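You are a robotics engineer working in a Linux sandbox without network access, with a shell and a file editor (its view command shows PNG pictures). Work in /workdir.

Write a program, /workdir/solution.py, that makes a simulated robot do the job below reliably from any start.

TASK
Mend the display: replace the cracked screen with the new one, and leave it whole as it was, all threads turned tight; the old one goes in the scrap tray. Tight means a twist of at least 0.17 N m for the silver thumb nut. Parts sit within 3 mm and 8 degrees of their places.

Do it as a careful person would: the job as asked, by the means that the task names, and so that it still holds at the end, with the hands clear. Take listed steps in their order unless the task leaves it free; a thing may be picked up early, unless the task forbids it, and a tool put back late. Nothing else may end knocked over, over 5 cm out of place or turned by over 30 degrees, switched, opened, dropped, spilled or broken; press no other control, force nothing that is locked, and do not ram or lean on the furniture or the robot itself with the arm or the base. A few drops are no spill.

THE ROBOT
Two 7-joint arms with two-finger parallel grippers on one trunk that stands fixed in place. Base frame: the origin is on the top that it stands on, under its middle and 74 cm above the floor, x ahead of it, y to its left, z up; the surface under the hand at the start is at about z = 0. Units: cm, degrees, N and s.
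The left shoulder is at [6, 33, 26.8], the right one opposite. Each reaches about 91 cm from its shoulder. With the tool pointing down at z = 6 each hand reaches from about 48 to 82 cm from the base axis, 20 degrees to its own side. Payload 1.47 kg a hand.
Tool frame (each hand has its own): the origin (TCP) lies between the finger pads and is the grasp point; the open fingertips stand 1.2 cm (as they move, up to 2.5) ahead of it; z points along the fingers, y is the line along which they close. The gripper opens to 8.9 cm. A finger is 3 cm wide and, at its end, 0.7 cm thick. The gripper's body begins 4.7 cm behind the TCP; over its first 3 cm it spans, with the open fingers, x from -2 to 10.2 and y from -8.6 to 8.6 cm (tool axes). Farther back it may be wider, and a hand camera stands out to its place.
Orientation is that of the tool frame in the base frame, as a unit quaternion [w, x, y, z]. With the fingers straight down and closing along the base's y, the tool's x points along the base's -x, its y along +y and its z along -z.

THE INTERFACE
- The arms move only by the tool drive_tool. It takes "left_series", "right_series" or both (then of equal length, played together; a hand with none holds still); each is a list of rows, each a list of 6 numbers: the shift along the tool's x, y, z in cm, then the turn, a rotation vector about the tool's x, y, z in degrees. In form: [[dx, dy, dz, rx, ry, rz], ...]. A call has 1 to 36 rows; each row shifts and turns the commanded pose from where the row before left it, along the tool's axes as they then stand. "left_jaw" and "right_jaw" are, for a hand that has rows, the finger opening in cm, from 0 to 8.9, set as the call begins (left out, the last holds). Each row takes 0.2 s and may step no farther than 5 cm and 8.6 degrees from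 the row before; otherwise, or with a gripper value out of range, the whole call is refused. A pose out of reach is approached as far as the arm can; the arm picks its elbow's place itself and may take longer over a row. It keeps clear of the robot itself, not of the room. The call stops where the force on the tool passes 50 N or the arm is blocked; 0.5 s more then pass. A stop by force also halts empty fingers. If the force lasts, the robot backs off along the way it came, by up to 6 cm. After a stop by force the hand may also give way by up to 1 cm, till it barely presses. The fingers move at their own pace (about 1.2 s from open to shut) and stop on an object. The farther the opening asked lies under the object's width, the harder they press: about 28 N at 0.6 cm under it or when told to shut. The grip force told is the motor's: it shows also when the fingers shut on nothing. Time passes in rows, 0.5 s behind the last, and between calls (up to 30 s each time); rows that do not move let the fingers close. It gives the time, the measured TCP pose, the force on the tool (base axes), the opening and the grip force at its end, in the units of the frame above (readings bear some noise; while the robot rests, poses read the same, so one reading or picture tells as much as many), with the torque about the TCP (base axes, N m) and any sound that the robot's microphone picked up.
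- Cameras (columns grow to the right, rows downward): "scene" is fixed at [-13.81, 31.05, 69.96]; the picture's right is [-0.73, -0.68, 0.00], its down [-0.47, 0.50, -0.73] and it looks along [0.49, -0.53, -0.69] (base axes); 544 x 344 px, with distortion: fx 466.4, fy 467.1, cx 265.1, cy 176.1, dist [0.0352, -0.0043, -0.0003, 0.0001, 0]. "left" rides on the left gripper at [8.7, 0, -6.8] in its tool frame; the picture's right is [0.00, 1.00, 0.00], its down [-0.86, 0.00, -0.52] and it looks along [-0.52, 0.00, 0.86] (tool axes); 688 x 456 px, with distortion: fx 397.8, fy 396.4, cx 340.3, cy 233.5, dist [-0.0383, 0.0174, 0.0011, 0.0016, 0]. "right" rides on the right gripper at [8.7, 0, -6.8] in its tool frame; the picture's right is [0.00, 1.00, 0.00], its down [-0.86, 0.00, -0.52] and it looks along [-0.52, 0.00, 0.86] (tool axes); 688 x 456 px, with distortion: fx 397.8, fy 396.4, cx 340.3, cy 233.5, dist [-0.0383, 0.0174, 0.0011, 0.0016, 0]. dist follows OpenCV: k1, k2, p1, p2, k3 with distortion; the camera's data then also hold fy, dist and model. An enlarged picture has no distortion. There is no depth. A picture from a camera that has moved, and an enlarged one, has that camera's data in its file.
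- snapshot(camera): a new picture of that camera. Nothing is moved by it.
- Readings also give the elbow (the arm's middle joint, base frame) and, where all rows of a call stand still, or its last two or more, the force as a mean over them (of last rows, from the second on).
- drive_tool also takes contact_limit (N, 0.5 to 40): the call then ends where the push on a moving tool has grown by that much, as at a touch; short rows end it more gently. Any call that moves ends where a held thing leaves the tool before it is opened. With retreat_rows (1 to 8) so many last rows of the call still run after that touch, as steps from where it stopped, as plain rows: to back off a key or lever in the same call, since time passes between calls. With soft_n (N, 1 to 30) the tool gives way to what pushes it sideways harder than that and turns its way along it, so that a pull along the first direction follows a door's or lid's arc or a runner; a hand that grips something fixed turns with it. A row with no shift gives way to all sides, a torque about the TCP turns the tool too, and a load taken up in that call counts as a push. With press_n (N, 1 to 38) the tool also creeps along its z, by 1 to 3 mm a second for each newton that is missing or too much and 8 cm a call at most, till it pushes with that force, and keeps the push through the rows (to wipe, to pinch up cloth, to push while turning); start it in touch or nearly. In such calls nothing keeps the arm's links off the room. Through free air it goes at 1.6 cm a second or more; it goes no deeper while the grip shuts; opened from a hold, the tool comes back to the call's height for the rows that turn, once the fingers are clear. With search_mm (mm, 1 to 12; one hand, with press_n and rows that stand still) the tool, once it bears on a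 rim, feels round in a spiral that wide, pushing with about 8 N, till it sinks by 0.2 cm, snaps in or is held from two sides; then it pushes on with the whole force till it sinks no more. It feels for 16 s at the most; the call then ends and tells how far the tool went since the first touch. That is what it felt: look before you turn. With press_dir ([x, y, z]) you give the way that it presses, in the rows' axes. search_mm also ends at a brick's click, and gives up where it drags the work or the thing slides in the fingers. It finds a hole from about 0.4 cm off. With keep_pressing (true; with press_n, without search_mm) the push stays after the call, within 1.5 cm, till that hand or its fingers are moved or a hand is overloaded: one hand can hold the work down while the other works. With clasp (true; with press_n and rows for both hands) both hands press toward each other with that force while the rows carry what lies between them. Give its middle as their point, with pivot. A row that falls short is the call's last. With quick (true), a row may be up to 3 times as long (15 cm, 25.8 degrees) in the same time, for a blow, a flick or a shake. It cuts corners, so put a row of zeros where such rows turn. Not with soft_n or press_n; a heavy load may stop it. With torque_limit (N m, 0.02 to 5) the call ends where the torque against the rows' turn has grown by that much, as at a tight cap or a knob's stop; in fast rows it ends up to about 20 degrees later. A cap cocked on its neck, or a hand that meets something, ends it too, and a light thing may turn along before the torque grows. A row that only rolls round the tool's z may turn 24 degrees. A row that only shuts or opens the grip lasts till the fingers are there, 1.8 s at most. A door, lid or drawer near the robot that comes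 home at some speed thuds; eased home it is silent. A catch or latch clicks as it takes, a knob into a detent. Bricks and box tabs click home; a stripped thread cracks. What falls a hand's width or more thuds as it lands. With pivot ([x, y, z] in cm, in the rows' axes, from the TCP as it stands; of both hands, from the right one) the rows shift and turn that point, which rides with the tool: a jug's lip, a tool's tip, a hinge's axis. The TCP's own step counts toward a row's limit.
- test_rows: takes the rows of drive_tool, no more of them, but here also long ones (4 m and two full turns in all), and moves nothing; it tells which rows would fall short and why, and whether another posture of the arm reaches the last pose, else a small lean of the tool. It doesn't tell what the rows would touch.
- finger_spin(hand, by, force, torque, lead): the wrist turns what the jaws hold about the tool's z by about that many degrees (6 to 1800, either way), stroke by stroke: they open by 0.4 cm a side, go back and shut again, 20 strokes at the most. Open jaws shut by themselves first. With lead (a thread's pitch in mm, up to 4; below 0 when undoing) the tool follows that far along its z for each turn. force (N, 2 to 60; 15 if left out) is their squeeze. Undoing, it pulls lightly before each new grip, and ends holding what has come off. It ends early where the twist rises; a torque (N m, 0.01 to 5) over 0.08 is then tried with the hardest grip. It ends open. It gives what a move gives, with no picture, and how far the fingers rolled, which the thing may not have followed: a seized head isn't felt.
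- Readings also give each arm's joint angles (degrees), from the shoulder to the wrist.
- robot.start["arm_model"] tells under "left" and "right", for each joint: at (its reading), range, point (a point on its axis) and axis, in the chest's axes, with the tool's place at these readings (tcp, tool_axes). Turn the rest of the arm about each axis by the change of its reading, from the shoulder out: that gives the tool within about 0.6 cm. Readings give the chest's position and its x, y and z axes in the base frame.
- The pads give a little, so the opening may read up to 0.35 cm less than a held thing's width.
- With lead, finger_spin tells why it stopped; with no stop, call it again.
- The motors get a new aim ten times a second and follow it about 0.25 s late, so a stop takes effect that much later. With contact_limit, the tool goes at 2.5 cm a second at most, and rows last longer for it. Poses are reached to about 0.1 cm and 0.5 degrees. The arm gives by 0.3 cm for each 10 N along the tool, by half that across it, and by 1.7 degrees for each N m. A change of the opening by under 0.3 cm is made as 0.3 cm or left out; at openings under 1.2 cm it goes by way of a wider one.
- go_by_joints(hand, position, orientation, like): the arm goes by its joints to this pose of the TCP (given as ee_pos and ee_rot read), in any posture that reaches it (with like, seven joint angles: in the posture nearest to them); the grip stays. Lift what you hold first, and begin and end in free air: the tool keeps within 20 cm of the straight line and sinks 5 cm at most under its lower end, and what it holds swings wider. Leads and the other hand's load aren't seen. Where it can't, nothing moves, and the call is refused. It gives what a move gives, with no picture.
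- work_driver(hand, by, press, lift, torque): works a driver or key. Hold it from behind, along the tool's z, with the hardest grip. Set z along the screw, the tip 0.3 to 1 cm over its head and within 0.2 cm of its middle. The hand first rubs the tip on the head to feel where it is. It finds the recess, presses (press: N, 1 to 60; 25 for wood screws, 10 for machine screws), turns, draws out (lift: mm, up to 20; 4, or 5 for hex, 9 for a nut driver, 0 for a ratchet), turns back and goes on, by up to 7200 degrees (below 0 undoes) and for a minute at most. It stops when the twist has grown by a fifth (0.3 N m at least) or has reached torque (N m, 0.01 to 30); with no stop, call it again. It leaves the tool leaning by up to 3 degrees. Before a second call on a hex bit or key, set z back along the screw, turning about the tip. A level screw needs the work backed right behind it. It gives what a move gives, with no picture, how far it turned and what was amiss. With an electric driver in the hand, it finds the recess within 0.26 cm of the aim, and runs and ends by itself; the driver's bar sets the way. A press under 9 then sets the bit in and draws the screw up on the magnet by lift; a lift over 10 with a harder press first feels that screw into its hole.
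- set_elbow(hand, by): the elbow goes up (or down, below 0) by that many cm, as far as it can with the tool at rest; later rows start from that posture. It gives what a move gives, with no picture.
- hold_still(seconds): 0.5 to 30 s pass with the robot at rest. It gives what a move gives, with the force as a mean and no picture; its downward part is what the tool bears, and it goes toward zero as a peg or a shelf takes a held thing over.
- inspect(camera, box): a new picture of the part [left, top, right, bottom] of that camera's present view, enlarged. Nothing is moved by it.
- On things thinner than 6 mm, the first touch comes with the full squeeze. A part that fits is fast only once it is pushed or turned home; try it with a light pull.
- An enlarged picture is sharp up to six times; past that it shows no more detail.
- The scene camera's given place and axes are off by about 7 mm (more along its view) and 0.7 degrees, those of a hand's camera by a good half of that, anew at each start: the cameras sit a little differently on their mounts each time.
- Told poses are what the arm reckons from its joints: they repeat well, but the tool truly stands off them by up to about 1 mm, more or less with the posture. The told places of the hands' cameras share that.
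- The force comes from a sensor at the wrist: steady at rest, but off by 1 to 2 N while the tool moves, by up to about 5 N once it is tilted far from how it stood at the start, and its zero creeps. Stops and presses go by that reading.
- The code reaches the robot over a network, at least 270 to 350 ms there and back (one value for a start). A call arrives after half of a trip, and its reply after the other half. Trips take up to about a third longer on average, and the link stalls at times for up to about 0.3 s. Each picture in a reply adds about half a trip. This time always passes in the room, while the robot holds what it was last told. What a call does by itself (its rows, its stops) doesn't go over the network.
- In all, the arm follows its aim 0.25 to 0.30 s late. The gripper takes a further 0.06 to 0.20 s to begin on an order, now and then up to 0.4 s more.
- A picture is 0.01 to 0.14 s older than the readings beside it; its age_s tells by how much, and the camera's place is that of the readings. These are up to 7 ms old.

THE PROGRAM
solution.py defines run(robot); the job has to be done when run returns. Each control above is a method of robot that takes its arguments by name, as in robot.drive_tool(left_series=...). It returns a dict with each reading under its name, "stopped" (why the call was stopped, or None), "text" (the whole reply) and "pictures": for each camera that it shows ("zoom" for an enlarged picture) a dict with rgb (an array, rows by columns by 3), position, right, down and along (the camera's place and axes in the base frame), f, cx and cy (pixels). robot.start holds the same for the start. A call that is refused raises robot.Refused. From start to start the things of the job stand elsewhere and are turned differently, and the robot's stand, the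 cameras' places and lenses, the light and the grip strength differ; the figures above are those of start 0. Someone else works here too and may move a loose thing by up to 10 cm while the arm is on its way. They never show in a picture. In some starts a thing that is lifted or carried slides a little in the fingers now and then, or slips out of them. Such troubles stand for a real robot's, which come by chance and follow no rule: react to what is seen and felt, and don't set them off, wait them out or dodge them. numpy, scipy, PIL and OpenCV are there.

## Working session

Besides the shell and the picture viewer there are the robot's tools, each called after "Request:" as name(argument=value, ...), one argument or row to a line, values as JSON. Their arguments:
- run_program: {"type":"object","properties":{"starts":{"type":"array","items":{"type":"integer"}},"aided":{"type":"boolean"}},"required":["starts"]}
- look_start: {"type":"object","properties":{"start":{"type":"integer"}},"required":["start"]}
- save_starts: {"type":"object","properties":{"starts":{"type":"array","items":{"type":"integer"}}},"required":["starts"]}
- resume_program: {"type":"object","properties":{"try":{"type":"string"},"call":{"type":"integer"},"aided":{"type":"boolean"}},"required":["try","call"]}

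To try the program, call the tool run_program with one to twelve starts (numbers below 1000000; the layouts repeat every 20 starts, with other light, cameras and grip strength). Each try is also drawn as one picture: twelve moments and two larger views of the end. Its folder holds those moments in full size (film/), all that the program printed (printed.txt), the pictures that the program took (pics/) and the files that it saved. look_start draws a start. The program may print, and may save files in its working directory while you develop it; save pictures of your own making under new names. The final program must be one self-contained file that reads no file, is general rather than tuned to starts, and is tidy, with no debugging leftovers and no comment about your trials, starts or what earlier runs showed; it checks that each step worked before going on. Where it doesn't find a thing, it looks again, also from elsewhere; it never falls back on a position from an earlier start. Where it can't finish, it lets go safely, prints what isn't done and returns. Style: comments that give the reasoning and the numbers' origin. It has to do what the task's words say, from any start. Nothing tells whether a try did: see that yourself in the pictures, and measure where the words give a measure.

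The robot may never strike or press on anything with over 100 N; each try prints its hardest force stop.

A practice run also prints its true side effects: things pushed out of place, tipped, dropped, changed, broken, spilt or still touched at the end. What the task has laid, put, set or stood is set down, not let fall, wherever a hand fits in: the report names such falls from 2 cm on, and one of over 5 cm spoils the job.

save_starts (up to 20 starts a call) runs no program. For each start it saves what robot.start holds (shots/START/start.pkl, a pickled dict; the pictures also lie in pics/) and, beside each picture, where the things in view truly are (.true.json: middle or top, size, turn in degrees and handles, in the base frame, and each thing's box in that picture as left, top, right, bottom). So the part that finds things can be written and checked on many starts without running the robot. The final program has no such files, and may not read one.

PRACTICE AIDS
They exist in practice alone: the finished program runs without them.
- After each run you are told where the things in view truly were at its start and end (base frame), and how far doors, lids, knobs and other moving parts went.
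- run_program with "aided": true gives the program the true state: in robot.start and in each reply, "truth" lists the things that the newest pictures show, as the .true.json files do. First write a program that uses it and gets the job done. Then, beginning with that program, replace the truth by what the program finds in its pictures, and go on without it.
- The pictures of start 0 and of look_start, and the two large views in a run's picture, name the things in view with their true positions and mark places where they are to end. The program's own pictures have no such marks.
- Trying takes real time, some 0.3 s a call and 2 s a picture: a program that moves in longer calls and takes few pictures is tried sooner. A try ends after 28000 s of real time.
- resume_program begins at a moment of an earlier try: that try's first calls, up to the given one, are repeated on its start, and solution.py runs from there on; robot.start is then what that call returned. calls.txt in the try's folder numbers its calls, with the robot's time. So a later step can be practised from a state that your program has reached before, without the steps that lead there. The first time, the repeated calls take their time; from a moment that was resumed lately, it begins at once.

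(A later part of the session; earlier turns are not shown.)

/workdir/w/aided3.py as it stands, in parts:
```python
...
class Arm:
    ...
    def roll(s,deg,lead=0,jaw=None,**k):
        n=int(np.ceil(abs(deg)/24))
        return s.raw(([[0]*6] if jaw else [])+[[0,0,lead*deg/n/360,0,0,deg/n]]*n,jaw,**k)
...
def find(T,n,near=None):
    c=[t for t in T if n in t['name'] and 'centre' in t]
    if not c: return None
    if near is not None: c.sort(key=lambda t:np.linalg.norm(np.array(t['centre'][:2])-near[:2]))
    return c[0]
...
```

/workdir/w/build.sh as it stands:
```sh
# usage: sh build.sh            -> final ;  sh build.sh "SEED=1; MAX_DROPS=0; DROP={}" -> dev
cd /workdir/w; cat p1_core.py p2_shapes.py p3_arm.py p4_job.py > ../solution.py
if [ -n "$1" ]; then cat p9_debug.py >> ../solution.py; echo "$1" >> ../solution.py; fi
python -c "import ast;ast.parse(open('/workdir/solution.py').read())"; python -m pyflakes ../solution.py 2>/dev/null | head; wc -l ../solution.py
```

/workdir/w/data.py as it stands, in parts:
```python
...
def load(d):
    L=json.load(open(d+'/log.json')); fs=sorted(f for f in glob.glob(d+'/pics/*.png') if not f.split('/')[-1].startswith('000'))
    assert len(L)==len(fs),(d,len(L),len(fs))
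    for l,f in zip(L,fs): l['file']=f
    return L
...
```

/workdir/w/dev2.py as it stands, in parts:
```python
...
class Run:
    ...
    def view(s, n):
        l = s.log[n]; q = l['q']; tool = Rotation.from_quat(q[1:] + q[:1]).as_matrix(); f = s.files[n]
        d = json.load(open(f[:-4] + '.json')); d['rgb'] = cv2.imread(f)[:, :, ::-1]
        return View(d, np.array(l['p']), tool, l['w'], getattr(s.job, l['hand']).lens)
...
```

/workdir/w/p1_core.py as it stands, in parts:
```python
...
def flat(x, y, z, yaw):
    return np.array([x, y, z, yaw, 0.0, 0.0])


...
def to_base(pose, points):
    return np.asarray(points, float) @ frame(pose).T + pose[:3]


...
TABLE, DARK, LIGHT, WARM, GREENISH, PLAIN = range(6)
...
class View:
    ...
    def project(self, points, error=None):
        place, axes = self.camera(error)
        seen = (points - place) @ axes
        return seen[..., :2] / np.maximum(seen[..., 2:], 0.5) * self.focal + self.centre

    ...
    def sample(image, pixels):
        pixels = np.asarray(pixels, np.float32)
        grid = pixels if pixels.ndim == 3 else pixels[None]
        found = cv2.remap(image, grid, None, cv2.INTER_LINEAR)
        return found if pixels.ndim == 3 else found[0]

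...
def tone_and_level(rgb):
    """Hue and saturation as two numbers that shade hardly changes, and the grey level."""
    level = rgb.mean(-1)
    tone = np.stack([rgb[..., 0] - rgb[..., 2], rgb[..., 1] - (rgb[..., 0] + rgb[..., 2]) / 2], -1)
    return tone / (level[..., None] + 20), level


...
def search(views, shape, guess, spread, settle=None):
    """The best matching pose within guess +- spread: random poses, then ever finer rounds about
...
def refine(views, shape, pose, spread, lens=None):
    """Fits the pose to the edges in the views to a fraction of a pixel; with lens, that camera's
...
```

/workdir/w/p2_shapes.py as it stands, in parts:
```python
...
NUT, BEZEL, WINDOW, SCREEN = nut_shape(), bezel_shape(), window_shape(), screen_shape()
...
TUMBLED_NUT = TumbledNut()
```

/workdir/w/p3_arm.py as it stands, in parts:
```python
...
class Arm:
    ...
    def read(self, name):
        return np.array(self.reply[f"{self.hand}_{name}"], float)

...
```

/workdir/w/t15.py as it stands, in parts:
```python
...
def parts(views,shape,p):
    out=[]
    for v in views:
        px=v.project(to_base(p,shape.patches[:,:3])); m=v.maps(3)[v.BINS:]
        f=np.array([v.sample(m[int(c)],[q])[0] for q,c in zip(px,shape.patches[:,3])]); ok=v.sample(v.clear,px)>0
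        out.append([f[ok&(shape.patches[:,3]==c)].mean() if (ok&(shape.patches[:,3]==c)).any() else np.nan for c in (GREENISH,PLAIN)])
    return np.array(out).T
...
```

Request:
run_program(
  starts=[2],
)

```text
start 2: the program ran to its end; ended at 51 s after 113 calls; force stops 0; side effects: none; picture: runs/046_start2/film.png
truly, at the start (base frame, cm): new screen middle [25.5, 0.5, 1.6], turned -87.0 degrees; clear cover window middle [28.0, -19.0, 3.2], turned -90.0 degrees; black front bezel middle [28.0, -19.0, 3.8], turned -90.0 degrees; silver thumb nut middle [28.0, -13.4, 4.9], turned -90.0 degrees; silver thumb nut middle [28.0, -24.6, 4.9], turned -90.0 degrees; cracked screen middle [28.0, -19.0, 2.6], turned -90.0 degrees; scrap tray top [31.5, -39.0, 0.4], turned -90.0 degrees; display leaflet middle [56.4, -24.3, 13.3], turned -87.0 degrees; scrap tray middle [31.5, -39.0, 1.1], turned -90.0 degrees; black stop cap middle [41.5, 17.5, 0.9], turned -90.0 degrees; panel back case middle [28.0, -19.0, 2.9], turned -90.0 degrees; yellow die spring middle [35.5, 17.5, 1.9], turned -90.0 degrees; pilot punch middle [28.9, 15.6, 1.8], turned -90.0 degrees; black stop cap middle [41.5, 24.0, 0.9], turned -90.0 degrees
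truly, at the end (base frame, cm): new screen middle [25.5, 0.5, 1.6], turned -87.0 degrees; clear cover window middle [28.0, -19.0, 3.2], turned -90.0 degrees; black front bezel middle [28.0, -19.0, 3.8], turned -90.0 degrees; silver thumb nut middle [28.0, -13.4, 4.9], turned -90.0 degrees; silver thumb nut middle [28.0, -24.6, 4.9], turned -90.0 degrees; cracked screen middle [28.0, -19.0, 2.6], turned -90.0 degrees; scrap tray top [31.5, -39.0, 0.4], turned -90.0 degrees; panel back case middle [28.0, -19.0, 2.9], turned -90.0 degrees; pilot punch middle [28.9, 15.6, 1.8], turned -90.0 degrees; yellow die spring middle [35.5, 17.5, 1.9], turned -90.0 degrees; steel dowel middle [23.9, 17.6, 2.0], turned -90.0 degrees; square punch middle [28.9, 19.6, 1.8], turned -90.0 degrees; black stop cap middle [41.5, 17.5, 0.9], turned -90.0 degrees; display leaflet middle [56.4, -24.3, 13.3], turned -87.0 degrees; scrap tray middle [31.5, -39.0, 1.1], turned -90.0 degrees; black stop cap middle [41.5, 24.0, 0.9], turned -90.0 degrees
                                                                                                                                                                                                                                                                                                                                                                                                                                                                                                                                                                                                                                                                                                                                                                                                                                                                                                                                                                                                                                                                                                                                                                                                                                                                                                                                                                                                           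                                                                                                                                                                                                                                                                                                                                                                                                                                                                                                                                                                                                                                                                                                                                                                                                                                                                                                                                                                                                                                                                                                                                                                                       .
```

```bash
cd /workdir/runs/046_start2; head -c 1500 printed.txt; python - <<'E'
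import pickle,re,collections
o=pickle.load(open('tr.pkl','rb'))
T=collections.defaultdict(list)
for z,yaw,ang,t in o:
    m=re.search(r"fall short: row (\d+)",t); why=re.search(r"would meet the ([\w' ]+)|(out of reach)|joint",t)
    T[z,yaw].append('%3s %-12s'%((30-(int(m.group(1))-5)) if m else '-', (why.group(0)[-12:] if why else '')))
for k,v in T.items(): print(k,*v)
E
```

```text
left hand would fall short: row 23, 24, 25, 26 (row 23: the arm would meet the other arm; short by 1.1 cm and 0.0 degrees; no clear posture reaches the last pose from here)
left hand would fall short: row 20, 21, 22, 23, 24, 25, 26 (row 20: the arm would meet the robot's body; short by 0.4 cm and 0.0 degrees; no clear posture reaches the last pose from here)
left hand would fall short: row 20, 21, 22, 23, 24, 25, 26 (row 20: the arm would meet the robot's body; short by 0.6 cm and 0.0 degrees; no clear posture reaches the last pose from here)
                                                                                                                                                                                                                                                                                                                                                                                                                                                                                                                                                                                                                                                                                                                                                                                                                                                                                                                                                                                       (4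, -40)  12 he other arm  15 robot's body  15 robot's body  16 he other arm
(4, 0)  17 robot's body  15 robot's body  13 he other arm  16 he other arm
(4, 20)  17 robot's body  17 robot's body  14 robot's body  16 he other arm
(4, 45)  13 he other arm  17 robot's body  17 robot's body  16 he other arm
(4, 70)  15 robot's body  12 he other arm  16 robot's body  16 he other arm
(4, 90)  15 robot's body  14 robot's body  13 he other arm  16 he other arm
(4, 145)  12 he other arm  14 robot's body  15 robot's body  16 he other arm
(4, 200)  13 he other arm  12 he other arm  13 he other arm  16 he other arm
(4, 270)  15 robot's body  14 robot's body  13 he other arm  16 he other arm
(12, -40)  30               14 he other arm  14 he other arm  17 he other arm
(12, 0)  30               14 he other arm  15 he other arm  17 he other arm
(12, 20)  30               17 he other arm  16 he other arm  17 he other arm
(12, 45)  30               16 he other arm  16 he other arm  18 he other arm
(12, 70)  30               12 he other arm  16 he other arm  19 he other arm
(12, 90)  30               13 he other arm  15 he other arm  17 he other arm
(12, 145)  30               13 robot's body  14 he other arm  18 he other arm
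(12, 200)  30               12 he other arm  15 he other arm  16 he other arm
(12, 270)  30               13 robot's body  14 he other arm  18 he other arm
(20, -40)  30               14 he other arm  17 he other arm  21 he other arm
(20, 0)  30               18 he other arm  19 he other arm  20 he other arm
(20, 20)  30               18 he other arm  21 he other arm  18 he other arm
(20, 45)  30               16 he other arm  20 he other arm  23 he other arm
(20, 70)  30               14 he other arm  17 he other arm  24 he other arm
(20, 90)  30               16 he other arm  17 he other arm  22 he other arm
(20, 145)  30               13 he other arm  17 he other arm  21 he other arm
(20, 200)  30               13 he other arm  15 he other arm  17 he other arm
(20, 270)  30               16 he other arm  17 he other arm  18 he other arm
```

```bash
cd /workdir/runs; grep -h "out of reach" 02[0-9]_*/printed.txt 03[0-5]_*/printed.txt | sed -e 's/.*(row [0-9]*: //' -e 's/; short.*//' | sort | uniq -c; grep -c "out of reach" 02[0-9]_*/printed.txt 03[0-5]_*/printed.txt | grep -v ":0"; sed -n 417,427p 044_start17/calls.txt
cd ../w; python resume.py 044_start17 5 "
print(arm.place, heading(arm.axes), arm.opening())
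def show(t): print(t, arm.measured()[0], arm.opening(), arm.read('wrist_force'), arm.read('gripper_force'), arm.ended)
arm.move([*arm.place[:2], 2.34], step=0.5, contact_limit=6); show('down'); arm.look()
arm.grip(4.55); show('grip'); arm.look()
arm.grip(6.3); show('open'); arm.move(arm.place + UP)
arm.move([*arm.place[:2], 1.6], step=0.1, contact_limit=2.5); show('touch'); arm.weight()
z = arm.place[2]
arm.move(arm.place + 0.17 * UP); show('up')
arm.grip(4.55); show('grip'); arm.look()
arm.move(arm.place + 1.3 * UP, step=0.5); show('lift'); arm.look()
"
```

```text
417 1135.6 s snapshot
418 1141.4 s drive_tool
419 1141.8 s snapshot
420 1143.8 s drive_tool
421 1144.2 s snapshot
422 1145.8 s drive_tool
423 1147.7 s drive_tool
424 1149.2 s drive_tool
425 1151.5 s drive_tool
426 1153.3 s drive_tool
427 1157.4 s drive_tool
1610 ../solution.py
resume 044_start17 426 window
```

Request:
resume_program(
  try="044_start17",
  call=422,
  aided=true,
)

```text
start 17: the program ran to its end; ended at 1166 s after 14 calls; force stops 0; side effects: rp window is still touched; picture: runs/047_start17/film.png
truly, at the start (base frame, cm): new screen middle [20.5, 5.5, 1.6], turned -87.0 degrees; clear cover window middle [23.0, -14.0, 3.2], turned -90.0 degrees; black front bezel middle [23.0, -14.0, 3.8], turned -90.0 degrees; silver thumb nut middle [23.0, -8.4, 4.9], turned -90.0 degrees; silver thumb nut middle [23.0, -19.6, 4.9], turned -90.0 degrees; cracked screen middle [23.0, -14.0, 2.6], turned -90.0 degrees; scrap tray top [26.5, -34.0, 0.4], turned -90.0 degrees; scrap tray middle [26.5, -34.0, 1.1], turned -90.0 degrees; display leaflet middle [49.4, -23.3, 13.3], turned -95.0 degrees; panel back case middle [23.0, -14.0, 2.9], turned -90.0 degrees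; black stop cap middle [36.5, 22.5, 0.9], turned -90.0 degrees; yellow die spring middle [30.5, 22.5, 1.9], turned -90.0 degrees
truly, at the end (base frame, cm): new screen middle [23.1, -14.1, 2.6], turned -90.0 degrees; clear cover window middle [30.4, -20.7, 1.4], turned -90.0 degrees; black front bezel middle [35.5, 5.4, 1.6], turned -91.0 degrees; silver thumb nut middle [33.7, -8.6, 0.8], turned 22.0 degrees; silver thumb nut middle [31.2, -27.9, 1.8], turned 20.0 degrees; cracked screen middle [26.5, -34.8, 0.8], turned -2.0 degrees; scrap tray top [26.5, -34.8, 0.4], turned -93.0 degrees; scrap tray middle [26.5, -34.8, 1.1], turned -93.0 degrees; panel back case middle [23.0, -14.0, 2.9], turned -90.0 degrees; display leaflet middle [49.8, -23.2, 13.3], turned -94.0 degrees
                                                                                                                                                                                                                                                                                                                                                                                                                                                                                                                                                                                                                                                                                                                                                                                                                                                                                                                                                                                                                                                                                                                                                                                                                                                                                                                                                                                                                                                                                                                                                                                                                                                                  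                                                                                                                                                                                                                                                                                                                                                                                                                                                                                                                                                                                                                                                                                                                                                                                                                                                                                                                                .
```

```bash
cd /workdir/runs/047_start17; head -20 printed.txt | cut -c1-300; ls pics | tail; cat /workdir/w/mont.py
```

```text
[ 30.31 -25.98   4.31] 90.56688054569986 6.29
down [ 30.36 -26.     2.47] 6.29 [-1.5  0.4 -0.6] 0.1 None
grip [ 30.42 -26.09   2.75] 4.59 [-2.4  0.6  4.4] 1.2 None
open [ 30.42 -26.07   2.74] 6.29 [-1.7  0.2 -0.5] 0.1 None
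touch [ 30.35 -26.02   2.05] 6.29 [-2.   0.6  0.2] 0.1 stopped in row 16 (left hand): the force on the tool changed by as much as was asked; the commanded pose now lies on the row's line, as far along as the tool got
      weight -0.10 z2.05 F[-1.97  0.44  0.1 ]
up [ 30.35 -26.01   2.23] 6.29 [-2.1  0.4 -0.3] 0.1 None
grip [ 30.36 -26.01   2.26] 5.61 [-1.4  0.1  0. ] 27.5 None
lift [ 30.42 -25.98   3.49] 5.61 [-2.1  0.2 -1. ] 27.5 None
                                                                                                                                                                                                                                                                                                            
478_left.json
478_left.png
480_left.json
480_left.png
488_left.json
488_left.png
490_left.json
490_left.png
import sys,cv2,numpy as np,glob
# usage: mont.py out cols w files...
out,cols,w=sys.argv[1],int(sys.argv[2]),int(sys.argv[3]); fs=sys.argv[4:]
h=w*456//688
a=[]
for f in fs:
    im=cv2.resize(cv2.imread(f),(w,h),interpolation=cv2.INTER_AREA); cv2.putText(im,f.split('/')[-1][:-4],(4,14),0,.45,(0,255,255),1); a.append(im)
while len(a)%cols: a.append(a[0]*0)
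cv2.imwrite(out,np.vstack([np.hstack(a[i:i+cols]) for i in range(0,len(a),cols)]))
```

```bash
cd /workdir/runs; grep -E "TUMBLED|SOUGHT" 044_start17/printed.txt | sed -e 's/  */ /g' | cut -c1-140 | head -48; grep -h plan_places 03[0-5]*/printed.txt | sed -e 's/array//g' -e 's/  */ /g' | cut -c1-230 | sort -k4 | awk 'NR%5==0' | head -12
```

```text
 t542 c219 SOUGHT window EST [ 27. -10.25 1.95] yaw 92 tilt 41 TRUE [27.1, -10.2, 2.0] yaw -88.0 tilt 40
 t731 c276 SOUGHT window EST [30.18 -9.99 0.13] yaw 90 tilt 2 TRUE [30.2, -9.9, 0.2] yaw -90.0 tilt 0
 #32 seek TUMBLED_NUT [33.45 -8.79 0.26 89.35 0. 0. ] q0.89
 #32 seek TUMBLED_NUT [22.88 -8.41 4.41 89.52 0. 0. ] q0.51 LOW
 #32 seek TUMBLED_NUT [ 33.6 -8.78 0.07 -125.98 0. 1.88] q0.98 10s
 #35 seek TUMBLED_NUT [ 33.59 -8.7 0.01 -93.74 0.44 1.16] q0.99 2s
 #35 seek TUMBLED_NUT [ 33.56 -8.71 2.01 -67.03 0.45 180.29] q0.77
 t781 c295 SOUGHT second nut EST [33.59 -8.7 0.76] yaw 90 tilt 0 TRUE [33.7, -8.6, 0.8] yaw 22.0 tilt 0
 t988 c361 SOUGHT window EST [ 30.29 -20.81 0.2 ] yaw 91 tilt 0 TRUE [30.4, -20.7, 0.2] yaw -89.0 tilt 0
 #59 seek TUMBLED_NUT [ 39.86 -29.1 0.54 89.6 0. 0. ] q0.66 LOW
 #59 seek TUMBLED_NUT [ 22.98 -19.94 4.47 89.52 0. 0. ] q0.54 LOW
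 #59 seek TUMBLED_NUT [ 24.71 -20.83 4. 179.24 0. 74.78] q0.69 LOW 10s
 #63 seek TUMBLED_NUT [ 24.42 -20.98 3.35 172.53 -30.18 100.93] q0.79 3s
 #63 seek TUMBLED_NUT [ 24.49 -18.4 3.88 193.57 -25.47 238.25] q0.72 2s
 #66 seek TUMBLED_NUT [ 40.29 -28.82 -0.11 68.77 4.01 8.81] q0.60 LOW
 #66 seek TUMBLED_NUT [ 39.8 -28.7 2.19 42.4 -15.34 161.67] q0.61 LOW
 #69 seek TUMBLED_NUT [ 40.02 -29.14 0.54 89.6 0. 0. ] q0.71
 #69 seek TUMBLED_NUT [ 22.66 -19.41 4.22 89.52 0. 0. ] q0.63 LOW
 #69 seek TUMBLED_NUT [ 40.23 -28.64 1.81 265.65 0. 124.77] q0.72 16s
 #72 seek TUMBLED_NUT [ 40.79 -28.08 1.25 274.27 20.92 114.6 ] q0.60 LOW
 #72 seek TUMBLED_NUT [ 39.13 -28.97 1.13 258.46 -20.72 292.68] q0.78
 #75 seek TUMBLED_NUT [ 40.54 -28.89 0.17 111.01 -2.86 7.06] q0.64 LOW 2s
 #75 seek TUMBLED_NUT [ 40.2 -29.04 2.04 117.42 -0.79 164.48] q0.60 LOW
 t1135 c417 SOUGHT first nut EST [ 24.44 -20.24 3.23] yaw 173 tilt 99 TRUE [31.1, -27.9, 0.8] yaw 20.0 tilt 0
 t1227 c452 SOUGHT window EST [ 30.29 -20.82 0.2 ] yaw 90 tilt 0 TRUE [30.4, -20.7, 0.2] yaw -89.0 tilt 0
 #89 seek TUMBLED_NUT [ 22.28 -10.14 3. 172.53 0. 0. ] q0.65 LOW
 #89 seek TUMBLED_NUT [ 23.01 -19.43 4.25 89.52 0. 0. ] q0.64 LOW
 #89 seek TUMBLED_NUT [ 24.46 -18.88 4.05 -0.25 0. 80.53] q0.75 5s
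 #93 seek TUMBLED_NUT [ 24.56 -19.15 3.47 1.03 22.25 95.25] q0.69 LOW 3s
 #93 seek TUMBLED_NUT [ 23.9 -20.89 3.85 2.8 24.49 273.85] q0.72 3s
 #97 seek TUMBLED_NUT [ 21.94 -9.85 2.38 186.42 19.91 14.51] q0.58 LOW 3s
 #97 seek TUMBLED_NUT [ 21.7 -9.85 4.38 169.79 -3.28 173.54] q0.52 LOW 2s
 #100 seek TUMBLED_NUT [ 22.3 -10.05 3. 172.53 0. 0. ] q0.65 LOW
 #100 seek TUMBLED_NUT [ 22.55 -19.3 4.65 89.52 0. 0. ] q0.69 LOW
 #100 seek TUMBLED_NUT [ 12.08 -31.15 0.59 286.48 0. 50.54] q0.83 16s
 #104 seek TUMBLED_NUT [ 22.37 -19.67 4.06 71.45 -21.83 -24.62] q0.64 LOW 3s
 #104 seek TUMBLED_NUT [ 22.97 -19.67 6. 104.83 13.23 206.16] q0.68 LOW 2s
 t1369 c510 SOUGHT first nut EST [ 23.88 -20.14 3.89] yaw 3 tilt 86 TRUE [31.1, -27.9, 0.8] yaw 20.0 tilt 0
 t1445 c538 SOUGHT window EST [ 30.29 -20.84 0.2 ] yaw 90 tilt 0 TRUE [30.4, -20.8, 0.2] yaw -89.0 tilt 0
 #115 seek TUMBLED_NUT [ 22.24 -10.13 3. 2.8 0. 0. ] q0.65 LOW
 #115 seek TUMBLED_NUT [ 22.68 -19.33 4.62 89.52 0. 0. ] q0.67 LOW
 #115 seek TUMBLED_NUT [ 27.77 -15.07 2.08 -91.29 0. 72.7 ] q0.74 6s
 #119 seek TUMBLED_NUT [ 27.56 -14.87 1.59 -87. -6.96 61.44] q0.65 LOW 2s
 #119 seek TUMBLED_NUT [ 25.8 -15.65 2.55 -99.24 16.32 240.72] q0.71 2s
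 #123 seek TUMBLED_NUT [ 22.43 -19.63 4.04 70.38 -24.92 -22.73] q0.67 LOW 3s
 #123 seek TUMBLED_NUT [ 23.25 -19.7 6.02 87.62 20.81 206.54] q0.68 LOW
 #126 seek TUMBLED_NUT [ 22.24 -10. 3. 2.8 0. 0. ] q0.57 LOW
 #126 seek TUMBLED_NUT [ 22.51 -19.4 4.87 89.52 0. 0. ] q0.65 LOW
 t54 c22 plan_places left [ 26.91 -33.7 0.4 179.84] [([19.54, 2.56, 1.2 ]), ([19.57, -4.84, 1.2 ]), ([ 19.6 , -12.54, 1.2 ]), ([-5.6, -8. , 0. ]), ([ 5.6, -8. , 0. ])]
```

```bash
cd /workdir/runs; python - <<'E'
import glob,re,numpy as np
rows=[]
for f in sorted(glob.glob('03[0-9]_*/printed.txt')+glob.glob('04[0-3]_*/printed.txt')):
    qs=[]
    for l in open(f):
        m=re.search(r'seek (\w+) \[(.*?)\] q([\d.]+)',l)
        if m: qs.append((m.group(1),np.array(m.group(2).split(),float),float(m.group(3))))
        m=re.search(r'SOUGHT (.*?) EST \[(.*?)\] yaw (\S+) tilt (\S+)(?: TRUE \[(.*?)\] yaw (\S+) tilt (\S+))?',l)
        if m:
            if qs and m.group(5):
                e=np.array(m.group(2).split(),float); t=np.array(m.group(5).split(','),float)
                c=[q for n,p,q in qs[3:] if np.linalg.norm(p[:2]-e[:2])<1.3]
                rows.append((qs[0][0],np.linalg.norm(e-t)<0.6,max(c) if c else 0,m.group(7),f[:12]))
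            qs=[]
for k in sorted({r[0] for r in rows}):
    for ok in (True,False):
        print(k,ok,' '.join('%.2f/%s'%(r[2],r[3]) for r in sorted(rows,key=lambda r:r[2]) if r[0]==k and r[1]==ok))
E
grep -h plan_places 0[23][0-9]*/printed.txt | grep right | sed -e 's/array//g' -e 's/  */ /g' | cut -c1-260 | tail -4
```

```text
BEZEL True 0.91/10
BEZEL False 
SCREEN True 0.96/0 0.97/6 0.97/10 0.97/25 0.97/25 0.97/17 0.98/6 0.98/18 0.99/0 0.99/0 1.00/25
SCREEN False 
TUMBLED_NUT True 0.87/90 0.89/47 0.90/46 0.91/47 0.94/180 0.94/180 0.97/0 0.98/0 0.99/0
TUMBLED_NUT False 
WINDOW True 0.72/50 0.80/0 0.82/10 0.82/41 0.84/14 0.85/0 0.85/15 0.87/0 0.90/38 0.90/39 0.90/39 0.91/39 0.91/38 0.91/38 0.91/38 0.91/39 0.91/40 0.92/40 0.92/39 0.92/0 0.92/40
WINDOW False 0.00/41 0.00/0 0.61/40 0.62/40 0.66/39 0.67/38 0.68/39
 t54 c22 plan_places right [ 31.73 -44.28 0.4 180.1 ] [([19.52, 2.48, 1.2 ]), ([19.53, -4.92, 1.2 ]), ([ 19.54, -12.62, 1.2 ]), ([-6. , -9.5, 0. ]), ([ -2.6, -15.5, 0. ]), ([ 5.6, -8. , 0. ])]
 t53 c22 plan_places right [ 26.7 -44.13 0.4 180.12] [([19.48, 2.5 , 1.2 ]), ([19.48, -4.9 , 1.2 ]), ([ 19.48, -12.6 , 1.2 ]), ([-6.5, -9.5, 0. ]), ([-11.1, -2.5, 0. ]), ([ 5.6, -8. , 0. ])]
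 t55 c22 plan_places right [ 31.37 -38.92 0.4 179.91] [([19.56, 2.47, 1.2 ]), ([19.54, -4.93, 1.2 ]), ([ 19.52, -12.63, 1.2 ]), ([-6. , -9.5, 0. ]), ([-11.1, -3.5, 0. ]), ([ 5.6, -8. , 0. ])]
 t56 c22 plan_places right [ 26.83 -44.15 0.4 180.11] [([19.47, 2.47, 1.2 ]), ([19.46, -4.93, 1.2 ]), ([ 19.46, -12.63, 1.2 ]), ([-6.5, -9.5, 0. ]), ([-11.1, -2.5, 0. ]), ([ 5.6, -8. , 0. ])]
```

```bash
cd /workdir/w; python - <<'E'
import json,numpy as np
from scipy.spatial.transform import Rotation as R
j=json.load(open('/workdir/runs/044_start17/log2.json')); last=None
for i,l in enumerate(j['log']):
    t=[t for t in l['truth'] or [] if 'display leaflet' in t['name']]
    if t:
        c=(tuple(t[0]['centre']),t[0]['yaw'])
        if c!=last:
            for k in range(max(i-4,0),i+1):
                m=j['log'][k]; a=R.from_quat(np.roll(m['q'],-1)).as_matrix()
                print('   ',k,m['call'],m['tag'],m['p'],round(np.degrees(np.arctan2(-a[0,1],a[1,1]))))
            print(i,c)
        last=c
E
cd /workdir/runs; python - <<'E'
import glob,re,numpy as np
for f in sorted(glob.glob('03[0-9]_*/printed.txt')):
    qs=[]
    for l in open(f):
        m=re.search(r'seek (TUMBLED_NUT) \[(.*?)\] q([\d.]+)',l)
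        if m: qs.append(float(m.group(3)))
        if 'SOUGHT' in l:
            if qs: print(f[:12],qs,l[l.find('TRUE'):].strip())
            qs=[]
E
```

```text
    0 202 look_round<look_round [20.02, -13.17, 17.99] 20
0 ((49.4, -23.3, 13.3), -95.0)
    62 381 look_round<look_round [24.75, -20.82, 11.95] 145
    63 384 look_round<look_round [24.7, -20.82, 11.97] -160
    64 387 look_round<look_round [39.9, -29.1, 12.02] -20
    65 389 look_round<look_round [39.83, -29.12, 12.01] 35
    66 392 look_round<look_round [39.89, -29.09, 11.95] 90
66 ((49.5, -23.3, 13.3), -95.0)
    68 397 look_round<look_round [25.86, -23.26, 24.01] 35
    69 400 look_round<look_round [30.73, -25.79, 24.0] 90
    70 403 look_round<look_round [40.23, -28.62, 11.97] -20
    71 405 look_round<look_round [40.18, -28.62, 11.95] 35
    72 408 look_round<look_round [40.23, -28.58, 11.97] 90
72 ((49.8, -23.2, 13.3), -94.0)
032_start12/ [0.65, 0.98, 0.74, 0.97] TRUE [23.0, -8.3, 5.5] yaw 20.0 tilt 0
033_start16/ [0.83, 0.21, 0.94, 0.94] TRUE [30.6, -8.5, 0.8] yaw 159.0 tilt 180
034_start16/ [0.84, 0.24, 0.94, 0.94, 0.88] TRUE [30.6, -8.5, 0.8] yaw 159.0 tilt 180
034_start16/ [0.65, 0.19, 0.82, 0.87, 0.82] TRUE [31.0, -8.1, 1.1] yaw -170.0 tilt 90
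034_start16/ [0.98, 0.17, 0.98, 0.98, 0.77] TRUE [30.9, -7.9, 0.8] yaw 122.0 tilt 0
035_start3/p [0.98, 0.22, 0.97, 0.99, 0.77] TRUE [31.1, -2.0, 0.8] yaw 23.0 tilt 0
```

```bash
cd /workdir/w; cat dev2.py | head -40; cat > t21.py <<'E'
exec(open('/workdir/w/t15.py').read().split("if __name__")[0])
out=[]
for d in sorted(glob.glob('/workdir/runs/0[2-4]*_start*')):
    name=os.path.basename(d)
    try: r=Run(name)
    except Exception as e: continue
    n=0
    for k,l in enumerate(r.log):
        t=[t for t in l.get('truth') or [] if 'window' in t['name'] and 'centre' in t]
        if not t or t[0]['centre'][2]>0.25 or t[0].get('tilt',0)>0 or l['hand']!='left': continue
        n+=1
        if n not in (1,2,3,5): continue
        v=r.view(k); p=flat(*t[0]['centre'][:2],0,t[0]['yaw']); p,sh=refine([v],WINDOW,p,[.15,.15,0,2,0,0])
        tone,level=tone_and_level(cv2.GaussianBlur(v.rgb,(0,0),1.5)); tone=np.float32(tone-v.lens.table_tone)
        px=v.project(to_base(p,WINDOW.patches[:,:3])); ok=v.sample(v.clear,px)>0; s=v.sample(tone,px); c=WINDOW.patches[:,3]
        g=s[ok&(c==GREENISH)]; pl=s[ok&(c==PLAIN)]; pl=pl[np.abs(pl[:,0])<0.15]
        if len(g) and len(pl): print(name,k,'share %.2f'%sh,'T',v.lens.table_tone.round(3),'in',np.median(g,0).round(3),g.std(0).round(3),'out',np.median(pl,0).round(3),pl.std(0).round(3),parts([v],WINDOW,p).ravel().round(2))
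E
python t21.py
```

```text
import sys, time, json, glob, pickle, os
for f in ('p1_core', 'p2_shapes', 'p3_arm', 'p4_job'): exec(open(f'/workdir/w/{f}.py').read())
np.set_printoptions(precision=2, suppress=True, linewidth=200)
_d = open('/workdir/w/dev.py').read(); exec(_d[_d.index('def draw('):_d.index('import pickle')])
class Run:
    def __init__(s, name):
        s.dir = '/workdir/runs/' + name; j = json.load(open(s.dir + '/log2.json')); s.log, s.states = j['log'], j.get('states', [])
        n = int(name.split('start')[1]) % 20
        class R: start = pickle.load(open(f'/workdir/shots/{n}/start.pkl', 'rb'))
        s.job = Job(R)
        for a in (s.job.left, s.job.right):
            e, t, l = j['lens'][a.hand]; a.lens.error = np.array(e); a.lens.table_tone = np.array(t) if t else None; a.lens.table_level = l
        s.files = sorted((f for f in glob.glob(s.dir + '/pics/*.png') if not os.path.basename(f).startswith('000')), key=lambda f: int(os.path.basename(f).split('_')[0]))
        assert len(s.files) == len(s.log), (len(s.files), len(s.log))
    def view(s, n):
        l = s.log[n]; q = l['q']; tool = Rotation.from_quat(q[1:] + q[:1]).as_matrix(); f = s.files[n]
        d = json.load(open(f[:-4] + '.json')); d['rgb'] = cv2.imread(f)[:, :, ::-1]
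        return View(d, np.array(l['p']), tool, l['w'], getattr(s.job, l['hand']).lens)
    def state(s, i):
        st, j = s.states[i], s.job
        for k in ('display', 'jig', 'rack', 'tray'): setattr(j, k, np.array(st[k]))
        mk = lambda name, shape, seat, stud=0.0: Part(name, shape, np.array(st['poses'][name]), seat, stud)
        j.nuts = [mk("first nut", NUT, 4.2, -STUD_X), mk("second nut", NUT, 4.2, STUD_X)]
        j.bezel, j.window, j.old, j.new = mk("bezel", BEZEL, 3.4), mk("window", WINDOW, 3.0), mk("cracked screen", SCREEN, 2.2), mk("new screen", SCREEN, 2.2)
        j.leaflet = np.array(st.get('leaflet', [j.display[0] + 17.5] * 2000))
        j.parts = [*j.nuts, j.bezel, j.window, j.old, j.new]
        return j, next(p for p in j.parts if p.name == st['part']), st['view']
040_start17 4 share 0.88 T [-0.43  0.02] in [0.22 0.01] [0.08 0.01] out [0. 0.] [0.01 0.01] [0.32 0.91]
040_start17 5 share 0.90 T [-0.43  0.02] in [0.25 0.01] [0.08 0.01] out [0.01 0.01] [0.01 0.01] [0.35 0.86]
040_start17 6 share 0.79 T [-0.43  0.02] in [0.23 0.01] [0.09 0.01] out [0.03 0.  ] [0.02 0.01] [0.35 0.88]
040_start17 8 share 0.91 T [-0.43  0.02] in [0.11 0.01] [0.07 0.  ] out [-0.02  0.  ] [0.01 0.  ] [0.37 0.94]
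041_start17 3 share 0.91 T [-0.43  0.02] in [0.21 0.01] [0.09 0.  ] out [0. 0.] [0.02 0.01] [0.34 0.89]
041_start17 4 share 0.89 T [-0.43  0.02] in [0.22 0.01] [0.09 0.01] out [0.   0.01] [0.01 0.01] [0.33 0.89]
041_start17 5 share 0.92 T [-0.43  0.02] in [0.11 0.01] [0.06 0.  ] out [-0.02  0.  ] [0.01 0.  ] [0.36 0.93]
041_start17 7 share 0.90 T [-0.43  0.02] in [0.22 0.01] [0.08 0.  ] out [0.01 0.  ] [0.02 0.01] [0.33 0.84]
042_start17 7 share 0.92 T [-0.43  0.02] in [0.13 0.01] [0.08 0.01] out [ 0.01 -0.  ] [0.02 0.  ] [0.24 0.98]
042_start17 8 share 0.90 T [-0.43  0.02] in [0.15 0.01] [0.02 0.  ] out [-0.02  0.  ] [0.02 0.  ] [0.25 0.95]
042_start17 9 share 0.78 T [-0.43  0.02] in [0.13 0.01] [0.03 0.  ] out [-0.03  0.  ] [0.01 0.  ] [0.32 0.95]
042_start17 11 share 0.92 T [-0.43  0.02] in [0.13 0.01] [0.05 0.  ] out [0.01 0.  ] [0.02 0.  ] [0.27 0.99]
044_start17 9 share 0.82 T [-0.43  0.02] in [0.13 0.01] [0.03 0.  ] out [-0.04  0.  ] [0.01 0.  ] [0.33 0.96]
044_start17 10 share 0.89 T [-0.43  0.02] in [0.15 0.01] [0.02 0.  ] out [-0.02  0.  ] [0.01 0.  ] [0.25 0.95]
044_start17 11 share 0.92 T [-0.43  0.02] in [0.14 0.01] [0.09 0.01] out [0.02 0.  ] [0.02 0.  ] [0.23 0.97]
044_start17 13 share 0.76 T [-0.43  0.02] in [0.15 0.01] [0.03 0.  ] out [-0.02  0.01] [0.01 0.01] [0.25 0.91]
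047_start17 0 share 0.72 T [-0.43  0.02] in [0.28 0.01] [0.07 0.01] out [0.04 0.  ] [0.03 0.01] [0.2  0.94]
047_start17 1 share 0.43 T [-0.43  0.02] in [0.29 0.  ] [0.08 0.01] out [0.05 0.01] [0. 0.] [0.19 0.88]
047_start17 2 share 0.49 T [-0.43  0.02] in [0.28 0.  ] [0.08 0.01] out [0.03 0.01] [0. 0.] [0.2  0.89]
```

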